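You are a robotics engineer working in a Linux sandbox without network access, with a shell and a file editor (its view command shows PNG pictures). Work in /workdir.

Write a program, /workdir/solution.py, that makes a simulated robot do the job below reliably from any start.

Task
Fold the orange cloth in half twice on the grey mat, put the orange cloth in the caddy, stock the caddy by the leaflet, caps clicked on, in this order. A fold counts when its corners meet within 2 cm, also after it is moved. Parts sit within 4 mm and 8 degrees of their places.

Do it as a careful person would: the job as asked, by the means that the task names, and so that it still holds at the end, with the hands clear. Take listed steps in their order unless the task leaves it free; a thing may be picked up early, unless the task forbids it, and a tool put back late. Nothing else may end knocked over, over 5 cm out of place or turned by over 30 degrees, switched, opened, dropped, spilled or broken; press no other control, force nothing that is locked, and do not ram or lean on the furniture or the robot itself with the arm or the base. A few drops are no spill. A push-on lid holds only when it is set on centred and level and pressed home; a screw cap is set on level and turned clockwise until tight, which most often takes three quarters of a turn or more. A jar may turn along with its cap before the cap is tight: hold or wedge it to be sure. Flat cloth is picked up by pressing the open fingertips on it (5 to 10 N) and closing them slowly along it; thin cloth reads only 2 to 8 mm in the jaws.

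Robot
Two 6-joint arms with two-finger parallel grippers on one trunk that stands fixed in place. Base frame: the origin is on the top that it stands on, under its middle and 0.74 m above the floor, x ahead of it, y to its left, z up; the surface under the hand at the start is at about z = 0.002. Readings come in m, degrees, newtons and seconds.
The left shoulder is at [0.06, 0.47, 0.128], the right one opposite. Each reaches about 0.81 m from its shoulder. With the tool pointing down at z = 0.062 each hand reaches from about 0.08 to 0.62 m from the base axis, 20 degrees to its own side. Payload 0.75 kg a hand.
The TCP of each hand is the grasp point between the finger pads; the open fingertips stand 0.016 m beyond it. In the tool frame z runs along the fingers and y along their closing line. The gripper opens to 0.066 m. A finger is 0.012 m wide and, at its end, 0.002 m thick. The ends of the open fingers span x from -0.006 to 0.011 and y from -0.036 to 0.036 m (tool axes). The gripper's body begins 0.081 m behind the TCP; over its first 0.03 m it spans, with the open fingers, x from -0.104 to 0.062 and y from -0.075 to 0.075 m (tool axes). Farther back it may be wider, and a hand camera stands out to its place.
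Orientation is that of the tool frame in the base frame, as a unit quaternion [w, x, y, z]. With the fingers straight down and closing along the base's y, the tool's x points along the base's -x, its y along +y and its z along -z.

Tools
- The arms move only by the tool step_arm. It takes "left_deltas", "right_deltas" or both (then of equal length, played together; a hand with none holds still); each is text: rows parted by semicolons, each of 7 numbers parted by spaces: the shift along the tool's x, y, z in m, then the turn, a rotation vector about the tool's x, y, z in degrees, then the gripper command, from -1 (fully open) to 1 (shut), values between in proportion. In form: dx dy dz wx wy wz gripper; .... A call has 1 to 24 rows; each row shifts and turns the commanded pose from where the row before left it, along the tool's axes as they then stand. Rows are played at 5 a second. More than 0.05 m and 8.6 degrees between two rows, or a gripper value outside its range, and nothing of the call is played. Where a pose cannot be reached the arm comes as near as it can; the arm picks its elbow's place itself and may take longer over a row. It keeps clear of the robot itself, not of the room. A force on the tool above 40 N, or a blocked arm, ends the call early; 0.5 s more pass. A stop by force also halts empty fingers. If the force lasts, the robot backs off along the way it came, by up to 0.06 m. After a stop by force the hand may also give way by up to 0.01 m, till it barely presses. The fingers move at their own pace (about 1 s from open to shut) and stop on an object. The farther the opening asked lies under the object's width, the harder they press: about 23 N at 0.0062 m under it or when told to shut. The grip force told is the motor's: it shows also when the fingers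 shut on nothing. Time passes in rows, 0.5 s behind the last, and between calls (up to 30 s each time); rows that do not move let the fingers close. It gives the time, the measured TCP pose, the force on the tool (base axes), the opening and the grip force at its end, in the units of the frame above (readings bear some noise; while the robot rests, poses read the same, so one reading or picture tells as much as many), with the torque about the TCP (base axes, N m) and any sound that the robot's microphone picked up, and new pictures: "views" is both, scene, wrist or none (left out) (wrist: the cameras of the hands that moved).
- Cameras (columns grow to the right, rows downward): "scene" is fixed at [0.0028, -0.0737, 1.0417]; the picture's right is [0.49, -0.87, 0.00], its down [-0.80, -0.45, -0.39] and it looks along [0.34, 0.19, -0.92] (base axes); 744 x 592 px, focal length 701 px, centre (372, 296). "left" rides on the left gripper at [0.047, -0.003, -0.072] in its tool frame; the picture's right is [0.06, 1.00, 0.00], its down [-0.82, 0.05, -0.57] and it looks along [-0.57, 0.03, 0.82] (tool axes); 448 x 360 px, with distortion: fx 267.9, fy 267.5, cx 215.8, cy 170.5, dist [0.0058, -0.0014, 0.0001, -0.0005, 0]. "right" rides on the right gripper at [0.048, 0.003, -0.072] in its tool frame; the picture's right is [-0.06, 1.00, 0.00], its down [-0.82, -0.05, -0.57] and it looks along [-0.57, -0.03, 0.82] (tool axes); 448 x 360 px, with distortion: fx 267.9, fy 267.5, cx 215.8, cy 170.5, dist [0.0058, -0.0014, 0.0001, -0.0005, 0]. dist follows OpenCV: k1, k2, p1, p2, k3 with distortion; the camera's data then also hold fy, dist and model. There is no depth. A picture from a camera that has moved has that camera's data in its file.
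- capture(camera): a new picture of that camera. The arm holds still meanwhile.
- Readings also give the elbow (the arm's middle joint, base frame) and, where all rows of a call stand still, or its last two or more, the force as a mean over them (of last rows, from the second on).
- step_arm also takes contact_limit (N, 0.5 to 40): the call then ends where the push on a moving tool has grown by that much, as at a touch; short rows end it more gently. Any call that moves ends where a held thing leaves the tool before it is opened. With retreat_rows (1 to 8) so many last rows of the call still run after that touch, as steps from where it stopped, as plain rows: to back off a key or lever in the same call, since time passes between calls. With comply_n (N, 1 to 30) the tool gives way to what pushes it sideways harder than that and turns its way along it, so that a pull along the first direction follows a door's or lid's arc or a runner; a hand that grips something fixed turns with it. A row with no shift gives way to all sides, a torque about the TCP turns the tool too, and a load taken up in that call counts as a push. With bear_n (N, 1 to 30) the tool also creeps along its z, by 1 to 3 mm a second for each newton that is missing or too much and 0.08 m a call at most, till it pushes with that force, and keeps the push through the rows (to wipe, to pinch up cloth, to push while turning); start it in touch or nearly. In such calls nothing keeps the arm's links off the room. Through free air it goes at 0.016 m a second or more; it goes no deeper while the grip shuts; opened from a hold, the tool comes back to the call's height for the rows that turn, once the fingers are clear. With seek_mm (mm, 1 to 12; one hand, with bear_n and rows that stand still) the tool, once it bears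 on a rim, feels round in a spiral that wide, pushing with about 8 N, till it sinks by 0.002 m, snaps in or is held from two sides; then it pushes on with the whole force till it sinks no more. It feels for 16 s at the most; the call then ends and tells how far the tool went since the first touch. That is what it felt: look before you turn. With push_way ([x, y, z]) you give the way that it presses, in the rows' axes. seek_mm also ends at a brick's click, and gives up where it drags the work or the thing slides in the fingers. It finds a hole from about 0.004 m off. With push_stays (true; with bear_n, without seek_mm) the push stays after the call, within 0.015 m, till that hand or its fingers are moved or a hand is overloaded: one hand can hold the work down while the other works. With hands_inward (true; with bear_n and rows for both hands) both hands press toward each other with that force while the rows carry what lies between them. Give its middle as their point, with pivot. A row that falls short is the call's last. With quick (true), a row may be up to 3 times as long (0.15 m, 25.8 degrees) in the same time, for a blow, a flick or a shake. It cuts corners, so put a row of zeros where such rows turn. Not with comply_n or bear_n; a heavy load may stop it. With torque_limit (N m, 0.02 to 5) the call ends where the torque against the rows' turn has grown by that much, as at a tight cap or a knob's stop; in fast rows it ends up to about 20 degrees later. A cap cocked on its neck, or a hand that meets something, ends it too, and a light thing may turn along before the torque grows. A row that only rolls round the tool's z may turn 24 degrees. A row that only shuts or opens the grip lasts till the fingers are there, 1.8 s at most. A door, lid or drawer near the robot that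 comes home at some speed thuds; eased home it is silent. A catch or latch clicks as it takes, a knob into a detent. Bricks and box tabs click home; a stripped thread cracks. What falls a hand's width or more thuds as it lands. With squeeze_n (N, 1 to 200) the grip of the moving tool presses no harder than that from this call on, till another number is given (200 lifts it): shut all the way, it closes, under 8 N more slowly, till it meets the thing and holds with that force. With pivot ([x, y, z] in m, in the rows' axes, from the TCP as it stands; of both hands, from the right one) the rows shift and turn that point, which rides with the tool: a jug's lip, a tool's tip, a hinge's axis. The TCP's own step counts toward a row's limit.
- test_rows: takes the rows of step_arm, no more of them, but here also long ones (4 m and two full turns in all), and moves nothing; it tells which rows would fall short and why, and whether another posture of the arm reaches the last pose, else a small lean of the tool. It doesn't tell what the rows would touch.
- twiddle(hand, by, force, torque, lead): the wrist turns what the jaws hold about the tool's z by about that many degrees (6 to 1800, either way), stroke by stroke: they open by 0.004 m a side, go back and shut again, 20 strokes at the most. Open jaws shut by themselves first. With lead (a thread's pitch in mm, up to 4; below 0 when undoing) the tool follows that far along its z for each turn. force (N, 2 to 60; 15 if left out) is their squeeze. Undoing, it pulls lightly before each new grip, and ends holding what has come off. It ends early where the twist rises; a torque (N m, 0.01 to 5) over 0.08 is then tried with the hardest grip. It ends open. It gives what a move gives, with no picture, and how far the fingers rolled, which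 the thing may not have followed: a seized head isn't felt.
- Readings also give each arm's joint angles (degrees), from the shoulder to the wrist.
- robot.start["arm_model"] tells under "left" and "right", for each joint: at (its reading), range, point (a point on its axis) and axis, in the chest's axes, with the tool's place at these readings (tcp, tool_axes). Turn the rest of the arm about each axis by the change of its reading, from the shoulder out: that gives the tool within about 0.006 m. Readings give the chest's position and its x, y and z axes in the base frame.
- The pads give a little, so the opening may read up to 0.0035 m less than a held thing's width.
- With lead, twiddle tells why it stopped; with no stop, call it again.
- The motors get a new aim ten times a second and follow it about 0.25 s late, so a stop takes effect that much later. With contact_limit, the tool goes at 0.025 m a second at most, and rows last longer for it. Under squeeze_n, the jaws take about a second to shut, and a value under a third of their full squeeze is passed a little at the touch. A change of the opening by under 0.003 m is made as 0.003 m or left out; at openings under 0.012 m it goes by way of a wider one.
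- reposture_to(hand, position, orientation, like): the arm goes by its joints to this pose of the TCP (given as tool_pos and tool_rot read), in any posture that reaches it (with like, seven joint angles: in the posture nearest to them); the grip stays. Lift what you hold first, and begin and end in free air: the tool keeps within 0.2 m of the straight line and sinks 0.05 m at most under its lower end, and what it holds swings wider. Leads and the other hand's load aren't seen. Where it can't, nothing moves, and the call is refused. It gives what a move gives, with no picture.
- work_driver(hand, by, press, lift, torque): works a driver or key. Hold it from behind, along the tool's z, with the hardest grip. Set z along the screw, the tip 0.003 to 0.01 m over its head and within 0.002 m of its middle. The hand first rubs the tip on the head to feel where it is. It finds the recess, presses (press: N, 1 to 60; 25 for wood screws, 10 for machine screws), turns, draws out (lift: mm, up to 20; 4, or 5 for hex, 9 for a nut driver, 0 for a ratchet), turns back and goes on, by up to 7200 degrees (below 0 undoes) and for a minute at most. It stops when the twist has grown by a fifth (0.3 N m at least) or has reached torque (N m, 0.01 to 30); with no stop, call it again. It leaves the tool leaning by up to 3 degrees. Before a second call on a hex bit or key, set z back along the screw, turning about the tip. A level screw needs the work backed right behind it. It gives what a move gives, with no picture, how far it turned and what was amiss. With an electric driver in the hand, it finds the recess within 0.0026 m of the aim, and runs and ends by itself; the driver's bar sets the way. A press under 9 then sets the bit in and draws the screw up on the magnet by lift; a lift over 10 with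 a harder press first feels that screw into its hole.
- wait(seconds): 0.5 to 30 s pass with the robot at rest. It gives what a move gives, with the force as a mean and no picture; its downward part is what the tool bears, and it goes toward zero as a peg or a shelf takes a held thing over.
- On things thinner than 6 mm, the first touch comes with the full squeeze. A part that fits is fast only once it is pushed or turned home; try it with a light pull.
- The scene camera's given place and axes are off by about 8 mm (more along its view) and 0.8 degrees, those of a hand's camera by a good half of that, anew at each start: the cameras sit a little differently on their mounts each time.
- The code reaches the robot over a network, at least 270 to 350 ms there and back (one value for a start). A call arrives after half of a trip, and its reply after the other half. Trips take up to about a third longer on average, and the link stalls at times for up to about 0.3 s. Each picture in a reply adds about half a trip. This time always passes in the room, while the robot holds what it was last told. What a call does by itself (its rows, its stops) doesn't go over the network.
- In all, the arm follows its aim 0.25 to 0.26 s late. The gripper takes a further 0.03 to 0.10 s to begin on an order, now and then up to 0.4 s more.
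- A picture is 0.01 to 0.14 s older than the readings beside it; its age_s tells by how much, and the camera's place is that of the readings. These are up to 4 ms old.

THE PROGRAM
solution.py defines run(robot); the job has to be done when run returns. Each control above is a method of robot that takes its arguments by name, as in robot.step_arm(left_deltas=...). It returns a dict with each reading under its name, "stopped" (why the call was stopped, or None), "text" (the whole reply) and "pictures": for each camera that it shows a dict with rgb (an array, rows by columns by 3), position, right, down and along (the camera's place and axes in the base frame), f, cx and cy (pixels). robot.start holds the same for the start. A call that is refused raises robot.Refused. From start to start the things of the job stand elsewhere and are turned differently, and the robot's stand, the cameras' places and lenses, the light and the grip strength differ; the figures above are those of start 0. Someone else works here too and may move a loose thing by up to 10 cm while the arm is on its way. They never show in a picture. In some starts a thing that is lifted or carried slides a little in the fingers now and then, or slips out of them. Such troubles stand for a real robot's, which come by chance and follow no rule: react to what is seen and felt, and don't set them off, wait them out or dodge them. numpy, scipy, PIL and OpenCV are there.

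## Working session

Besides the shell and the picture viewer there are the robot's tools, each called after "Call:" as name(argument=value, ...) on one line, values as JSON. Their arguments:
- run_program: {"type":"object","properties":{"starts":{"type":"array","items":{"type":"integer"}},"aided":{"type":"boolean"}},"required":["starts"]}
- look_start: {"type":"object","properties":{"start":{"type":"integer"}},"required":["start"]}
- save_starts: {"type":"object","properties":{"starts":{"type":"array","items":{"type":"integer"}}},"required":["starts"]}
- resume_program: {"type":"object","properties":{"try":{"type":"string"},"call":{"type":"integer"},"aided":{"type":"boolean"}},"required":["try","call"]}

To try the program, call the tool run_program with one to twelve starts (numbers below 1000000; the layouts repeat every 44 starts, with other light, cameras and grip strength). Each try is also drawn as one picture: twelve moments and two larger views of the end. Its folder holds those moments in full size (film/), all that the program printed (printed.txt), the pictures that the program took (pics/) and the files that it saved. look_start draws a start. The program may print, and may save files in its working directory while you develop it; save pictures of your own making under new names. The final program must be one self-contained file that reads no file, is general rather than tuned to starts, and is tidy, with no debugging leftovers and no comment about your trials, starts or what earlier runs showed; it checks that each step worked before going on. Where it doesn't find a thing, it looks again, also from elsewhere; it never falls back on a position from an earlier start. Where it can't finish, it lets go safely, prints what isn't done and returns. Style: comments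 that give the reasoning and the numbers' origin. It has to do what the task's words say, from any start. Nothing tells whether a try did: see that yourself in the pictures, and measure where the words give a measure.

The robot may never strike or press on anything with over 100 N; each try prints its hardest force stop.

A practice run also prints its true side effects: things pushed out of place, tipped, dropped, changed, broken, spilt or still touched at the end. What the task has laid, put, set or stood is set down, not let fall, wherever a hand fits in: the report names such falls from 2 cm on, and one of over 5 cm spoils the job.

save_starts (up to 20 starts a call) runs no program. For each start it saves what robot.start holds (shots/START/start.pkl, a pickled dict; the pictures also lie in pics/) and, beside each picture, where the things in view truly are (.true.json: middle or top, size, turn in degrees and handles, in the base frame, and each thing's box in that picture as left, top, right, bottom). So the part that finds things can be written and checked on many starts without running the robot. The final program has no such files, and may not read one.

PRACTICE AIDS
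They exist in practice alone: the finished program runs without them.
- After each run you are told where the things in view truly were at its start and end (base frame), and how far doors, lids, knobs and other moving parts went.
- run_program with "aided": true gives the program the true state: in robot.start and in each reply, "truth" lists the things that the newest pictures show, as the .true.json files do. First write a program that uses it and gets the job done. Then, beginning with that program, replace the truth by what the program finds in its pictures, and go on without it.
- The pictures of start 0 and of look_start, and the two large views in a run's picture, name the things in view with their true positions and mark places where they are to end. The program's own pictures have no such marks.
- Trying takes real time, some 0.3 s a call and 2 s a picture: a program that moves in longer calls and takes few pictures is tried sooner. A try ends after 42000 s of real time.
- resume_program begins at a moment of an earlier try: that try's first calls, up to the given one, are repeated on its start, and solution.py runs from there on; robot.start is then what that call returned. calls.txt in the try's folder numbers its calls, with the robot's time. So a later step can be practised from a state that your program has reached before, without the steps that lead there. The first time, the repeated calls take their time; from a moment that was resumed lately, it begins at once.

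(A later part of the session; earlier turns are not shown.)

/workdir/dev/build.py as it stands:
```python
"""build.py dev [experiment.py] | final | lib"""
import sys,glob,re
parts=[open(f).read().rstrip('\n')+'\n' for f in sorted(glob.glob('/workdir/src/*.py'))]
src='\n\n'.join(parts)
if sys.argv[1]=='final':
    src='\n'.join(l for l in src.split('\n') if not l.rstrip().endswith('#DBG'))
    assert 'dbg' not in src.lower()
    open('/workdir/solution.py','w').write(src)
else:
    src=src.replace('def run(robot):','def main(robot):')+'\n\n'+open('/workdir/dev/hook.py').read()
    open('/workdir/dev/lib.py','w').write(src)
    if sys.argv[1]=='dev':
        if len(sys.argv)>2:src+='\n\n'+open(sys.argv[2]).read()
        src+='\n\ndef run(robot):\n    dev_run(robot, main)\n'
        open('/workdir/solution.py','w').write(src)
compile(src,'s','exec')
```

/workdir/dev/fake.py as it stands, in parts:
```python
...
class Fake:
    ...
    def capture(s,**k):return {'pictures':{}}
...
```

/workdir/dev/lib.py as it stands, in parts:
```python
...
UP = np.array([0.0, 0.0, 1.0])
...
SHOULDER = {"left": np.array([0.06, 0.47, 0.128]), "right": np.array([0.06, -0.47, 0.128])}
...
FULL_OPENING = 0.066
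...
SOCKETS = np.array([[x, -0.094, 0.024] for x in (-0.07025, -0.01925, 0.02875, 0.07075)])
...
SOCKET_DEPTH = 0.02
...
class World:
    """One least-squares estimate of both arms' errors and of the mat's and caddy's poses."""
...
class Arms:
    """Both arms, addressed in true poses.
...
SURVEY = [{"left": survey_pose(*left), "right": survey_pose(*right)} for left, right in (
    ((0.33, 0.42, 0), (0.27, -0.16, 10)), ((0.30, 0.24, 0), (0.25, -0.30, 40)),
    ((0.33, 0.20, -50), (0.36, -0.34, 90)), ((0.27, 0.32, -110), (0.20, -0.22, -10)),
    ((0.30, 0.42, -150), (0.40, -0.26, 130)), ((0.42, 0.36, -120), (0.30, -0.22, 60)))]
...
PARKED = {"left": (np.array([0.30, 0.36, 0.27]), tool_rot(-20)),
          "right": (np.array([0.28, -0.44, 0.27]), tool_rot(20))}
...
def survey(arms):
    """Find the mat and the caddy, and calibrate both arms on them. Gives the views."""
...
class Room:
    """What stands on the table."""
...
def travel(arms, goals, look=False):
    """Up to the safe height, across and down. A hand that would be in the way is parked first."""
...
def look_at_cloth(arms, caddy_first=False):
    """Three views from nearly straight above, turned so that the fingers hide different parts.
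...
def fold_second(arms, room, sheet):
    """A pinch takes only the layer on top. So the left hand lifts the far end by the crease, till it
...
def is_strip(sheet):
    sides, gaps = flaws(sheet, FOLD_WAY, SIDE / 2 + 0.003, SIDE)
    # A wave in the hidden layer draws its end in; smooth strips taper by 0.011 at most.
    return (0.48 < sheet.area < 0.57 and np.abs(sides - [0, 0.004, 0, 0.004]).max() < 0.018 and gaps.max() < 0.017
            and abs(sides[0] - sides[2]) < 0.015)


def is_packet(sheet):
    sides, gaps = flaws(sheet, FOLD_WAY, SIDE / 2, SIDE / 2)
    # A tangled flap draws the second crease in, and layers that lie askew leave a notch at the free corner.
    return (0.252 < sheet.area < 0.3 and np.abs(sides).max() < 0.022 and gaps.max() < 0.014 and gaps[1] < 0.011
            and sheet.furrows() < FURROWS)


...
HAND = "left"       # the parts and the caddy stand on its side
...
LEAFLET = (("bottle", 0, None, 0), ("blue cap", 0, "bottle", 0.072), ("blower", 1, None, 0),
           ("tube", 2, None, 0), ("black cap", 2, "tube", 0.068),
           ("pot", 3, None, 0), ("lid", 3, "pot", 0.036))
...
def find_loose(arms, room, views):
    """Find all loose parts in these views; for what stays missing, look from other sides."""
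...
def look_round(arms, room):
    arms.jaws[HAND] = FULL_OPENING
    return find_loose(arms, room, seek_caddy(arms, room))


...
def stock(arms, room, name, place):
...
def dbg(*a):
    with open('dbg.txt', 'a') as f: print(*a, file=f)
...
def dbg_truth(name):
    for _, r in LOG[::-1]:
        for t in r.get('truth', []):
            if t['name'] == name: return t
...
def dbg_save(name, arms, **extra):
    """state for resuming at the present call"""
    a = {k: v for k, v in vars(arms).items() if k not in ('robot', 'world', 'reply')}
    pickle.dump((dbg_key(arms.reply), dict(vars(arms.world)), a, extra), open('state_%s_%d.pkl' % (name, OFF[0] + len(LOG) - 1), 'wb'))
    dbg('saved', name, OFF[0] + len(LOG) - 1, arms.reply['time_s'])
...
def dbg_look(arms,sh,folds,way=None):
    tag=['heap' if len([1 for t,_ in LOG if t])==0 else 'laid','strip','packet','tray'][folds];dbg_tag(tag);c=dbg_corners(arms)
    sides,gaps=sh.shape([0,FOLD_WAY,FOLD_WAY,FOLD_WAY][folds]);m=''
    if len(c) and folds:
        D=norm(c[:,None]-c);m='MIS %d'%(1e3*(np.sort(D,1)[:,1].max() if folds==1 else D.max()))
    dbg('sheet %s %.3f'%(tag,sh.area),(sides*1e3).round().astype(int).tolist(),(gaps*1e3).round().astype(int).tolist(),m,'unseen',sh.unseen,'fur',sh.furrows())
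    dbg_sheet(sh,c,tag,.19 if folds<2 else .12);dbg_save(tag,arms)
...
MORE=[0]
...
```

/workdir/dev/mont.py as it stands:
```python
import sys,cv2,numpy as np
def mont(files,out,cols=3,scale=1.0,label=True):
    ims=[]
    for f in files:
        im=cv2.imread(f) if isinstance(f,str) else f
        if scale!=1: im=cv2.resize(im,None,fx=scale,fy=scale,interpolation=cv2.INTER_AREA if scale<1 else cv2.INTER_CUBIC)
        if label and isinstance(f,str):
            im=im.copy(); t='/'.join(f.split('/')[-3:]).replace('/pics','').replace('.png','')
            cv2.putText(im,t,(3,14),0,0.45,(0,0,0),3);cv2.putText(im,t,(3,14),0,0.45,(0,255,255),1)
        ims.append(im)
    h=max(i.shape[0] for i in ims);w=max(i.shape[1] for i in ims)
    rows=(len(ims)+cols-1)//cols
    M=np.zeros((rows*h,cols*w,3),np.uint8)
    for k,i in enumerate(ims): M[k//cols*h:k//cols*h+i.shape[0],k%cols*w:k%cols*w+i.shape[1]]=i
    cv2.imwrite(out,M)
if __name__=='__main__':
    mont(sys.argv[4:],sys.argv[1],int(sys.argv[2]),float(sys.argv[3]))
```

```bash
cd /workdir; ls runs/163_start27/pics/*.png | xargs -n1 basename | sed 's/\.png//;s/_left/l/;s/_right/r/;s/_scene/s/' | sort -n | head -150 | tr '\n' ' '; python - <<'E'
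L=[float(l.split()[1]) for l in open('runs/163_start27/calls.txt')]
print(); print(' '.join('%d:%.1f'%(k+1,L[k]-L[k-1]) for k in range(1,200)))
E
```

```text
000l 000r 000s 002l 002r 003l 003r 005l 005r 006l 006r 010l 010r 011l 011r 012r 014r 015r 017r 018r 022r 023r 026l 028l 029l 031l 032l 034l 035l 038l 038r 040r 041r 045l 045r 069l 069r 071r 072r 073l 073r 097l 097r 099r 100r 101l 101r 122l 122r 123r 125r 126l 126r 136l 136r 137r 138r 140l 140r 149l 149r 150r 151r 152l 152r 170l 170r 171r 172r 176l 206r 209l 209r 210r 211r 212l 212r 213r 214r 217r 234l 234r 235r 236r 237l 237r 258l 258r 259r 260r 261l 261r 281l 281r 282r 283r 284l 284r 309l 309r 311r 312r 313l 313r 339l 339r 340r 341r 342l 342r 344r 345r 346l 346r 347r 348r 350l 350r 358l 358r 359r 360r 361l 361r 368l 368r 369r 370r 371l 371r 372r 374r 375l 375r 376r 377r 378l 378r 387l 387r 388r 389r 390l 390r 417l 417r 418r 420r 423l 463r 
2:1.3 3:2.8 4:3.3 5:5.0 6:6.0 7:1.1 8:3.8 9:9.7 10:3.1 11:3.8 12:3.9 13:3.9 14:5.9 15:1.2 16:4.4 17:2.7 18:2.5 19:3.7 20:3.7 21:3.4 22:5.9 23:3.1 24:2.3 25:3.0 26:7.3 27:3.8 28:3.8 29:8.9 30:1.0 31:2.5 32:1.3 33:1.3 34:1.3 35:1.3 36:1.9 37:2.1 38:2.4 39:2.9 40:1.9 41:4.5 42:6.3 43:1.8 44:2.4 45:5.7 46:1.9 47:1.5 48:1.9 49:5.1 50:3.8 51:3.7 52:9.7 53:2.5 54:1.2 55:1.3 56:1.4 57:1.3 58:1.9 59:2.6 60:1.9 61:2.3 62:1.9 63:4.5 64:5.8 65:2.4 66:2.4 67:5.7 68:1.9 69:1.5 70:1.9 71:5.7 72:3.1 73:3.8 74:3.7 75:9.6 76:2.5 77:1.3 78:1.2 79:1.4 80:1.9 81:2.7 82:1.9 83:2.9 84:1.9 85:4.4 86:5.3 87:2.3 88:5.6 89:1.9 90:1.5 91:1.9 92:5.8 93:4.1 94:3.8 95:3.7 96:6.2 97:2.5 98:1.3 99:1.2 100:1.3 101:1.2 102:3.7 103:1.9 104:5.7 105:1.3 106:3.8 107:3.7 108:6.4 109:2.6 110:1.3 111:1.2 112:1.3 113:2.8 114:2.1 115:5.7 116:1.4 117:3.8 118:3.7 119:10.4 120:2.5 121:1.4 122:1.3 123:1.9 124:2.8 125:1.9 126:2.3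 127:1.8 128:2.9 129:5.3 130:2.4 131:3.1 132:2.0 133:1.5 134:1.9 135:4.9 136:3.9 137:3.6 138:7.5 139:1.5 140:4.7 141:2.1 142:1.2 143:1.3 144:2.0 145:2.1 146:2.3 147:1.3 148:3.2 149:2.0 150:2.1 151:1.2 152:1.3 153:2.7 154:2.2 155:5.8 156:1.6 157:1.7 158:1.3 159:1.9 160:3.7 161:4.1 162:3.0 163:1.8 164:1.2 165:1.3 166:2.4 167:1.9 168:2.7 169:5.9 170:1.3 171:3.9 172:3.7 173:6.6 174:3.9 175:3.7 176:6.0 177:5.3 178:2.1 179:1.2 180:1.3 181:1.9 182:2.3 183:1.9 184:4.9 185:2.9 186:1.8 187:5.7 188:1.7 189:1.9 190:1.4 191:1.9 192:5.7 193:4.1 194:3.9 195:3.6 196:13.2 197:2.5 198:1.2 199:1.3 200:1.3
```

```bash
cd /workdir; for s in 28 31; do ls runs/163_start$s/pics/*.png | xargs -n1 basename | sed 's/\.png//;s/_left/l/;s/_right/r/;s/_scene/s/' | sort -n | awk -F'[lrs]' '$1>30 && $1<335' | grep -v l | tr '\n' ' '; python - <<E
L=[float(l.split()[1]) for l in open('runs/163_start$s/calls.txt')]
print(); print(' '.join('%d:%.1f'%(k+1,L[k]-L[k-1]) for k in range(20,290) if L[k]-L[k-1]>3))
E
done; sed -n 1,179p src/f_sheet.py
```

```text
039r 041r 042r 044r 066r 068r 069r 070r 079r 080r 082r 085r 095r 097r 098r 099r 108r 109r 110r 111r 120r 121r 122r 123r 141r 143r 144r 145r 146r 147r 150r 167r 168r 169r 170r 186r 187r 188r 189r 208r 209r 210r 211r 230r 231r 232r 233r 253r 254r 255r 257r 276r 277r 278r 279r 298r 299r 300r 301r 321r 322r 323r 325r 
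21:3.5 22:5.9 23:3.1 26:7.4 27:3.9 28:3.8 29:8.6 38:4.5 39:5.8 42:6.2 46:5.1 47:3.8 48:3.7 49:6.3 53:3.7 55:5.8 57:3.9 58:3.7 59:7.5 60:3.5 68:5.9 69:3.8 70:3.8 71:3.7 72:6.2 76:3.2 78:5.7 80:3.9 81:3.7 82:6.1 86:3.1 88:5.8 90:3.9 91:3.7 92:9.3 102:5.3 104:3.1 108:4.7 109:3.9 110:3.8 111:6.6 112:3.9 113:3.7 114:5.4 115:5.3 122:4.7 123:5.3 125:5.8 130:4.7 131:3.9 132:3.7 133:9.0 142:4.5 143:5.2 147:5.0 148:3.9 149:3.7 150:8.0 160:4.5 161:4.1 163:5.8 167:4.7 168:3.7 169:3.7 170:8.3 179:4.6 180:5.3 182:5.8 186:5.8 187:4.2 188:3.7 189:3.7 190:8.2 199:4.5 200:5.4 202:5.2 207:5.7 208:4.0 209:3.9 210:3.7 211:9.1 221:4.5 222:5.3 224:5.7 228:5.7 230:3.9 231:3.7 232:7.9 242:4.5 243:5.4 245:5.7 249:5.7 250:4.1 251:3.7 252:3.7 253:8.1 262:4.5 263:5.7 266:5.7 270:5.7 271:4.3 272:3.9 273:3.8 274:8.9 275:3.9 285:4.5 286:5.7 289:5.7
038r 040r 041r 043r 087r 089r 090r 091r 119r 120r 122r 123r 124r 125r 128r 138r 139r 141r 142r 152r 153r 154r 156r 164r 165r 166r 167r 175r 176r 177r 178r 197r 198r 199r 201r 208r 209r 211r 212r 222r 223r 224r 225r 235r 236r 237r 238r 258r 259r 260r 261r 269r 270r 271r 272r 292r 293r 294r 328r 
21:3.4 22:5.8 26:7.6 27:3.8 28:3.6 29:7.9 55:4.3 56:5.7 59:5.7 63:5.7 64:4.0 65:3.6 66:3.6 67:8.1 72:5.9 82:4.4 83:5.3 85:5.6 89:5.9 90:4.1 91:3.8 92:3.6 93:6.6 94:3.8 95:3.6 96:8.1 103:3.6 105:5.7 107:3.7 108:3.6 109:6.4 117:5.7 119:3.8 120:3.6 121:6.1 127:5.6 129:3.8 130:3.6 131:7.0 137:5.8 139:3.8 140:3.5 141:9.2 151:4.4 152:5.3 154:5.7 158:5.1 159:3.8 160:3.6 161:5.9 165:3.7 167:5.6 169:3.8 170:3.6 171:6.1 179:5.7 181:3.5 182:3.7 183:6.0 189:3.1 191:5.7 193:3.8 194:3.7 195:4.5 213:5.6 215:3.5 216:3.7 217:5.9 223:5.7 225:3.8 226:3.6 227:10.0 239:5.3 241:3.1 245:4.5 246:3.5 247:3.6 248:7.1 250:4.5 258:4.1 264:3.1 266:5.7 269:6.9 271:3.6 272:3.9
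# ---------------------------------------------------------------------------------------------
# Seeing the cloth
# ---------------------------------------------------------------------------------------------

SIDE = 0.278        # of the cloth, as it measures lying flat
CLOTH_Z = 0.004     # the top of one layer on the mat


class Sheet:
    """The cloth's outline as the views show it at the height of an edge that lies on the mat."""

    @classmethod
    def seen_in(cls, views, middle, z=CLOTH_Z):
        """The largest orange thing round this place, or None."""
        grid = Map(middle - 0.36, middle + 0.36, 0.001)
        seen = [view.sees(grid.points(z)) for view in views]
        share, light = (sum(grid.warp(view, image, z)[0] * own for view, image, own in zip(views, images, seen))
                        / np.maximum(np.sum(seen, 0), 1)
                        for images in ([view.orange() for view in views], [view.light for view in views]))
        found = blobs(share > 0.5, 5000)
        dbg_views(views)  #DBG
        return cls(grid, ndimage.binary_fill_holes(found[0]), share, light, np.any(seen, 0)) if found else None

    def __init__(self, grid, mask, share, light, seen):
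        self.grid, self.mask, self.share, self.light, self.seen = grid, mask, share, light, seen
        self.unseen = np.sum(grow(mask, 3) & ~seen)
        self.area = self.mask.sum() * self.grid.cell ** 2 / SIDE ** 2
        self.middle = self.grid.to_table(np.argwhere(self.mask).mean(0)[::-1], 0)
        rim = max(cv2.findContours(self.mask.astype(np.uint8), cv2.RETR_EXTERNAL, cv2.CHAIN_APPROX_NONE)[0], key=len)
        self.yaw = cv2.minAreaRect(rim)[2]
        # The outline runs anticlockwise, with a point for each mm.
        rim = ndimage.gaussian_filter1d(rim[::-1, 0].astype(float), 1, 0, mode="wrap")
        run = np.r_[0, np.cumsum(norm(np.diff(rim, axis=0)))]
        self.rim = self.grid.to_table(np.stack([np.interp(np.arange(run[-1]), run, c) for c in rim.T], 1), 0)

    def taut(self):
        """The same with its hollows bridged, as where a hem bows up between its corners."""
        hull = cv2.convexHull(cv2.findNonZero(self.mask.astype(np.uint8)))
        mask = cv2.fillConvexPoly(np.zeros(self.mask.shape, np.uint8), hull, 1) > 0
        return Sheet(self.grid, mask, self.share, self.light, self.seen)

    def furrows(self):
        """The square mm of dark lines on its face, as a wavy or tangled top layer casts them."""
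        face = ndimage.distance_transform_edt(self.mask) > 18     # the layers' own edges lie nearer to the outline
        return np.sum((ndimage.grey_closing(self.light, 15) - self.light)[face] > 0.15)

    def border(self, way):
        """The straight line along the side that faces about this way, as (point, outward heading)."""
        way += wrap(self.yaw - way, 90)
        offsets = self.rim - self.middle
        out, along = offsets @ toward(way), offsets @ toward(way + 90)
        keep = (out > 0) & (np.abs(along) < 0.75 * np.abs(along).max())
        fit = least_squares(lambda line: line[0] + line[1] * along[keep] - out[keep], [np.median(out[keep]), 0],
                            loss="cauchy", f_scale=0.001).x
        return self.middle + toward(way) * fit[0], way - np.degrees(np.arctan(fit[1]))

    def frame(self, way):
        """Where the four borders meet, anticlockwise from the corner ahead and to the left."""
        lines = [self.border(way + 90 * k) for k in range(4)]
        normals = np.array([toward(h)[:2] for _, h in lines])
        reach = np.array([p @ toward(h) for p, h in lines])
        return np.array([at_height(np.linalg.solve(normals[[k, k - 3]], reach[[k, k - 3]]), 0) for k in range(4)])

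    def shape(self, way):
        """The frame's sides, and how far each of its corners lies off the outline."""
        frame = self.frame(way)
        return norm(frame - np.roll(frame, -1, 0)), np.array([norm(self.nearest(p) - p) for p in frame])

    def shift_in(self, view, near):
        """How a close view has the straight edge at this place shifted, or None if it is not there."""
        along = unit(np.roll(self.rim, -3, 0) - np.roll(self.rim, 3, 0))
        points = self.rim + UP * CLOTH_Z
        keep = np.flatnonzero((norm(self.rim - at_height(near, 0)) < 0.05) & view.sees(points))[::2]
        points, outward = points[keep], np.cross(along[keep], UP)
        i, found, _ = view.find_edges(points, along[keep], outward, -view.tealness, 18, 0.15)
        beyond = ((view.on_plane(found, CLOTH_Z) - points[i]) * outward[i]).sum(1)
        if len(i) == 0 or np.sum(np.abs(beyond - np.median(beyond)) < 0.003) < 0.35 * len(keep):
            return None
        dbg("shift %.1f" % (np.median(beyond) * 1e3), np.sum(np.abs(beyond - np.median(beyond)) < 0.003), len(keep))  #DBG
        return unit(outward.sum(0)) * np.median(beyond)

    def still_in(self, view, near):
        """Whether a close view has most of the cloth round this place where it was."""
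        points = self.grid.points(CLOTH_Z)[::2, ::2]
        inside = grow(self.mask, -5)[::2, ::2] & (norm(points - near) < 0.035) & view.sees(points)
        orange = sample(view.orange(), view.pixels(points[inside]), 0, False) > 0
        dbg("still", orange.sum(), inside.sum())  #DBG
        return orange.sum() >= 0.6 * inside.sum()

    def nearest(self, p):
        return self.rim[np.argmin(norm(self.rim - at_height(p, 0)))]

    def edge(self, p, way):
        """Where a line from p leaves the cloth, as a mean over the width of a pinch."""
        offsets = self.rim - at_height(p, 0)
        near = (np.abs(offsets @ toward(way + 90)) < 0.016) & (offsets @ toward(way) > 0)
        return at_height(p, 0) + toward(way) * np.median(offsets[near] @ toward(way))

    def peaks(self):
        """Points of the outline that may be corners: (doubt, index in the outline, inward heading).

        A corner that lies free is sharp, square and at the same place in all views; the end of a
        fold is blunter, and as it stands higher the views disagree about it.
        """
        def chords(mm):
            return [unit(np.roll(self.rim, -sign * mm, 0) - self.rim) for sign in (1, -1)]

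        def angles(mm):
            ahead, behind = chords(mm)
            return np.degrees(np.arctan2(np.cross(ahead, behind)[:, 2], (ahead * behind).sum(1))) % 360

        fine, mid, coarse = angles(5), angles(11), angles(22)
        disputed = ndimage.uniform_filter(4 * self.share * (1 - self.share), 21)
        result = []
        for k in np.flatnonzero((mid == ndimage.minimum_filter1d(mid, 31, mode="wrap")) & (mid < 145)):
            doubt = max(0, fine[k] - 105) + abs(mid[k] - 92) / 2 + abs(coarse[k] - 88) / 2
            doubt += 200 * sample(disputed, self.grid.to_cells(self.rim[k:k + 1]))[0]
            result.append((doubt, k, heading(sum(chords(22))[k])))
        return sorted(result)

    def hems(self):
        """Pairs of peaks that may be the ends of one hem, as (doubt, [(corner, along the hem, across it)] * 2).

        Between neighbouring corners the outline is no longer than the hem and winds little; on
        its way to the opposite corner it has to get round a third one.
        """
        ways = np.roll(self.rim, -8, 0) - np.roll(self.rim, 8, 0)
        ways = np.degrees(np.arctan2(ways[:, 1], ways[:, 0]))
        winding = np.abs(wrap(np.roll(ways, -1) - ways))
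        result = []
        for (doubt, i, inward), (other_doubt, j, other_inward) in itertools.permutations(self.peaks()[:8], 2):
            between_them = np.arange(i, i + (j - i) % len(self.rim)) % len(self.rim)
            chord = self.rim[j] - self.rim[i]
            if 0.1 < norm(chord) < SIDE + 0.012 and len(between_them) < 0.55 * len(self.rim):
                ends = (self.rim[i], inward - 45, inward + 45), (self.rim[j], other_inward + 45, other_inward - 45)
                askew = abs(wrap(ends[0][1] - heading(chord))) + abs(wrap(ends[1][1] - heading(-chord)))
                doubts = (doubt, other_doubt, askew / 6, winding[between_them[18:-18]].sum() / 5,
                          max(0, len(between_them) - 1000 * SIDE) / 2, 300 * max(0, 0.18 - norm(chord)))
                dbg_hem(ends, doubts)  #DBG
                result.append((sum(doubts), ends))
        return sorted(result, key=lambda hem: hem[0])


def caddy_side(world):
    """How far right the caddy reaches."""
    return world.point("caddy", box_points(BLOCK[0], TRAY[1], 1))[:, 1].min()


def work_place(world):
    """Where the cloth is spread: as far left as the mat, the caddy and the right hand's reach allow."""
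    x, y, _ = world.pose("mat")[0]
    return np.array([x - 0.035, min(0.03, y + MAT_HALF[0] - 0.004, caddy_side(world) - 0.02) - SIDE / 2 - 0.016, 0])


def look_at_cloth(arms, caddy_first=False):
    """Three views from nearly straight above, turned so that the fingers hide different parts.

    If they miss some of the cloth, more are added from round about.
    """
    arms.jaws.update(dict.fromkeys(SHOULDER, FULL_OPENING))
    place, tray, views = work_place(arms.world), arms.world.point("caddy", TRAY_MIDDLE), []
    on_mat = [("right", place + [*offset, 0]) for offset in ((0.03, 0), (0.03, 0.1), (0, -0.12), (-0.08, 0.03))]
    at_caddy = [("left", tray + [*offset, 0]) for offset in ((0, 0), (-0.1, -0.08))]
    for side, target in at_caddy + on_mat if caddy_first else on_mat + at_caddy:
        others, fresh = {other: PARKED[other] for other in SHOULDER if other != side}, []
        for turn in (60, 0, -60):
            poses = (looking_at(target, heading(target - SHOULDER[side]) + turn, lean, 0.245) for lean in (-20, -10, 0))
            pose = next((pose for pose in poses if reachable(side, *pose)), None)
            if pose:
                travel(arms, {side: pose, **({} if fresh else others)}, look=True)
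                fresh.append(arms.view(side))
        arms.world.adjust(fresh, ("mat", "caddy"), CLOSE)
        views += fresh
        sheet = views and Sheet.seen_in(views, target)
        if sheet and sheet.unseen < 150:
            break
    if not sheet:
        raise Trouble("the cloth was not found")
    return sheet
```

```bash
cd /workdir; cat > dev/x61.py <<'E'
def main(robot):
    t=robot.start['time_s'];dbg(robot.start['text'][-600:])
    if t>1950:
        robot.capture(camera='scene');robot.capture(camera='left')
        for n in('green putty pot','green pot lid','teal cleaning caddy'):dbg(dbg_truth(n))
        return
    arms=Arms(robot,World());room=Room(arms.world)
    arms.jaws.update(dict.fromkeys(SHOULDER,FULL_OPENING));travel(arms,PARKED)
    views=survey(arms);dbg_save('survey',arms)
    if t>1800:
        for n in('green putty pot','green pot lid','teal cleaning caddy'):dbg(dbg_truth(n))
        for name,socket,under,seat in LEAFLET[:-1]:room.stocked[name]=SOCKETS[socket]+UP*(seat-SOCKET_DEPTH)
        look_round(arms,room);stock(arms,room,'lid',LEAFLET[-1][1:]);return
    find_loose(arms,room,[v for v in views if v.side==HAND][:len(SURVEY)])
    sheet=look_at_cloth(arms);dbg_look(arms,sheet,1);dbg('sheet is_strip',is_strip(sheet));MORE[0]=1
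    try:fold_second(arms,room,sheet)
    except Trouble as e:dbg('## STOP',e)
    sheet=look_at_cloth(arms);dbg_look(arms,sheet,2);dbg('sheet is_packet',is_packet(sheet))
E
python dev/build.py dev dev/x61.py
```

```text
(no output)
```

Call:
resume_program(try="163_start28", call=110, aided=true)

```text
start 28: the program ran to its end; ended at 603 s after 100 calls; force stops 0; side effects: none; picture: runs/164_start28/film.png
truly, at the start (base frame, m): orange cloth middle [0.42, -0.222, 0.02], its own corners [[0.317, -0.196, 0.006], [0.374, -0.253, 0.003], [0.51, -0.303, 0.005], [0.471, -0.116, 0.014]], 29% lying open; grey mat top [0.375, -0.145, 0.002], turned -90.0 degrees; caddy top [0.446, 0.2, 0.004], turned -90.0 degrees; white spray bottle middle [0.082, 0.113, 0.048], turned -115.0 degrees; red air blower middle [0.221, 0.18, 0.059], turned 69.0 degrees; yellow swab tube middle [0.444, 0.399, 0.039], turned 101.0 degrees; green putty pot middle [0.145, 0.134, 0.022], turned 16.0 degrees; blue bottle cap middle [0.386, 0.37, 0.015], turned -39.0 degrees; black tube cap middle [0.158, 0.359, 0.009], turned -80.0 degrees; green pot lid middle [0.115, 0.269, 0.008], turned 134.0 degrees; teal cleaning caddy middle [0.415, 0.2, 0.017], turned -90.0 degrees; leaflet middle [0.644, 0.285, 0.133], turned -90.0 degrees
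truly, at the end (base frame, m): orange cloth middle [0.271, -0.035, 0.007], its own corners [[0.19, -0.081, 0.003], [0.198, -0.09, 0.011], [0.196, -0.089, 0.014], [0.21, -0.094, 0.009]], 26% lying open; grey mat top [0.375, -0.145, 0.002], turned -90.0 degrees; caddy top [0.446, 0.2, 0.004], turned -90.0 degrees; white spray bottle middle [0.082, 0.113, 0.048], turned -115.0 degrees; red air blower middle [0.221, 0.18, 0.059], turned 69.0 degrees; yellow swab tube middle [0.444, 0.399, 0.039], turned 101.0 degrees; green putty pot middle [0.145, 0.134, 0.022], turned 16.0 degrees; blue bottle cap middle [0.386, 0.37, 0.015], turned -39.0 degrees; black tube cap middle [0.158, 0.359, 0.009], turned -80.0 degrees; green pot lid middle [0.115, 0.269, 0.008], turned 134.0 degrees; teal cleaning caddy middle [0.415, 0.2, 0.017], turned -90.0 degrees; leaflet middle [0.644, 0.285, 0.133], turned -90.0 degrees; yellow data lead middle [0.33, -0.453, 0.002]; red data lead middle [0.233, -0.453, 0.002]; blue data lead middle [0.427, -0.453, 0.002]
```

Call:
resume_program(try="163_start27", call=137, aided=true)

```text
start 27: the program ran to its end; ended at 708 s after 118 calls; force stops 0; side effects: none; picture: runs/165_start27/film.png
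truly, at the start (base frame, m): orange cloth middle [0.399, -0.179, 0.021], its own corners [[0.29, -0.17, 0.003], [0.356, -0.221, 0.003], [0.517, -0.229, 0.005], [0.423, -0.075, 0.005]], 31% lying open; caddy top [0.446, 0.15, 0.004], turned -90.0 degrees; white spray bottle middle [0.272, 0.295, 0.048], turned 31.0 degrees; red air blower middle [0.156, 0.067, 0.059], turned 109.0 degrees; yellow swab tube middle [0.194, 0.203, 0.039], turned 142.0 degrees; green putty pot middle [0.233, 0.03, 0.023], turned -34.0 degrees; blue bottle cap middle [0.443, 0.358, 0.015], turned 84.0 degrees; black tube cap middle [0.212, 0.356, 0.009], turned 93.0 degrees; green pot lid middle [0.438, 0.297, 0.008], turned -71.0 degrees; teal cleaning caddy middle [0.415, 0.15, 0.017], turned -90.0 degrees; leaflet middle [0.644, 0.235, 0.133], turned -90.0 degrees
truly, at the end (base frame, m): orange cloth middle [0.263, -0.072, 0.008], its own corners [[0.204, -0.13, 0.006], [0.186, -0.128, 0.003], [0.19, -0.127, 0.013], [0.313, -0.075, 0.018]], 25% lying open; grey mat top [0.375, -0.195, 0.002], turned -90.0 degrees; caddy top [0.446, 0.15, 0.004], turned -90.0 degrees; white spray bottle middle [0.272, 0.295, 0.048], turned 31.0 degrees; red air blower middle [0.156, 0.067, 0.059], turned 109.0 degrees; yellow swab tube middle [0.194, 0.203, 0.039], turned 142.0 degrees; green putty pot middle [0.233, 0.03, 0.023], turned -34.0 degrees; blue bottle cap middle [0.443, 0.358, 0.015], turned 84.0 degrees; black tube cap middle [0.212, 0.356, 0.009], turned 93.0 degrees; green pot lid middle [0.438, 0.297, 0.008], turned -71.0 degrees; teal cleaning caddy middle [0.415, 0.15, 0.017], turned -90.0 degrees; leaflet middle [0.644, 0.235, 0.133], turned -90.0 degrees; yellow data lead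 middle [0.33, -0.503, 0.002]; red data lead middle [0.233, -0.503, 0.002]
```

Call:
resume_program(try="163_start31", call=247, aided=true)

```text
start 31: the program ran to its end; ended at 976 s after 117 calls; force stops 0; side effects: none; picture: runs/166_start31/film.png
truly, at the start (base frame, m): orange cloth middle [0.441, -0.073, 0.02], its own corners [[0.327, -0.066, 0.007], [0.399, -0.112, 0.003], [0.522, -0.149, 0.004], [0.481, 0.056, 0.004]], 35% lying open; grey mat top [0.375, -0.145, 0.002], turned -90.0 degrees; caddy top [0.446, 0.2, 0.004], turned -90.0 degrees; white spray bottle middle [0.126, 0.123, 0.048], turned -122.0 degrees; red air blower middle [0.462, 0.408, 0.059], turned 39.0 degrees; yellow swab tube middle [0.297, 0.396, 0.039], turned 16.0 degrees; green putty pot middle [0.228, 0.396, 0.022], turned -33.0 degrees; blue bottle cap middle [0.482, 0.336, 0.015], turned -76.0 degrees; black tube cap middle [0.395, 0.335, 0.009], turned -88.0 degrees; green pot lid middle [0.138, 0.237, 0.008], turned -139.0 degrees; teal cleaning caddy middle [0.415, 0.2, 0.017], turned -90.0 degrees; leaflet middle [0.646, 0.321, 0.133], turned -90.0 degrees
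truly, at the end (base frame, m): orange cloth middle [0.271, -0.035, 0.008], its own corners [[0.204, -0.095, 0.004], [0.213, -0.09, 0.012], [0.207, -0.101, 0.013], [0.208, -0.096, 0.003]], 26% lying open; grey mat top [0.375, -0.145, 0.002], turned -90.0 degrees; caddy top [0.446, 0.2, 0.004], turned -90.0 degrees; white spray bottle middle [0.126, 0.123, 0.048], turned -122.0 degrees; red air blower middle [0.462, 0.408, 0.059], turned 39.0 degrees; yellow swab tube middle [0.297, 0.396, 0.039], turned 16.0 degrees; green putty pot middle [0.228, 0.396, 0.022], turned -33.0 degrees; blue bottle cap middle [0.482, 0.336, 0.015], turned -76.0 degrees; black tube cap middle [0.395, 0.335, 0.009], turned -88.0 degrees; green pot lid middle [0.138, 0.237, 0.008], turned -139.0 degrees; teal cleaning caddy middle [0.415, 0.2, 0.017], turned -90.0 degrees; leaflet middle [0.646, 0.321, 0.133], turned -90.0 degrees; red data lead middle [0.233, -0.453, 0.002]; blue data lead middle [0.427, -0.453, 0.002]
```

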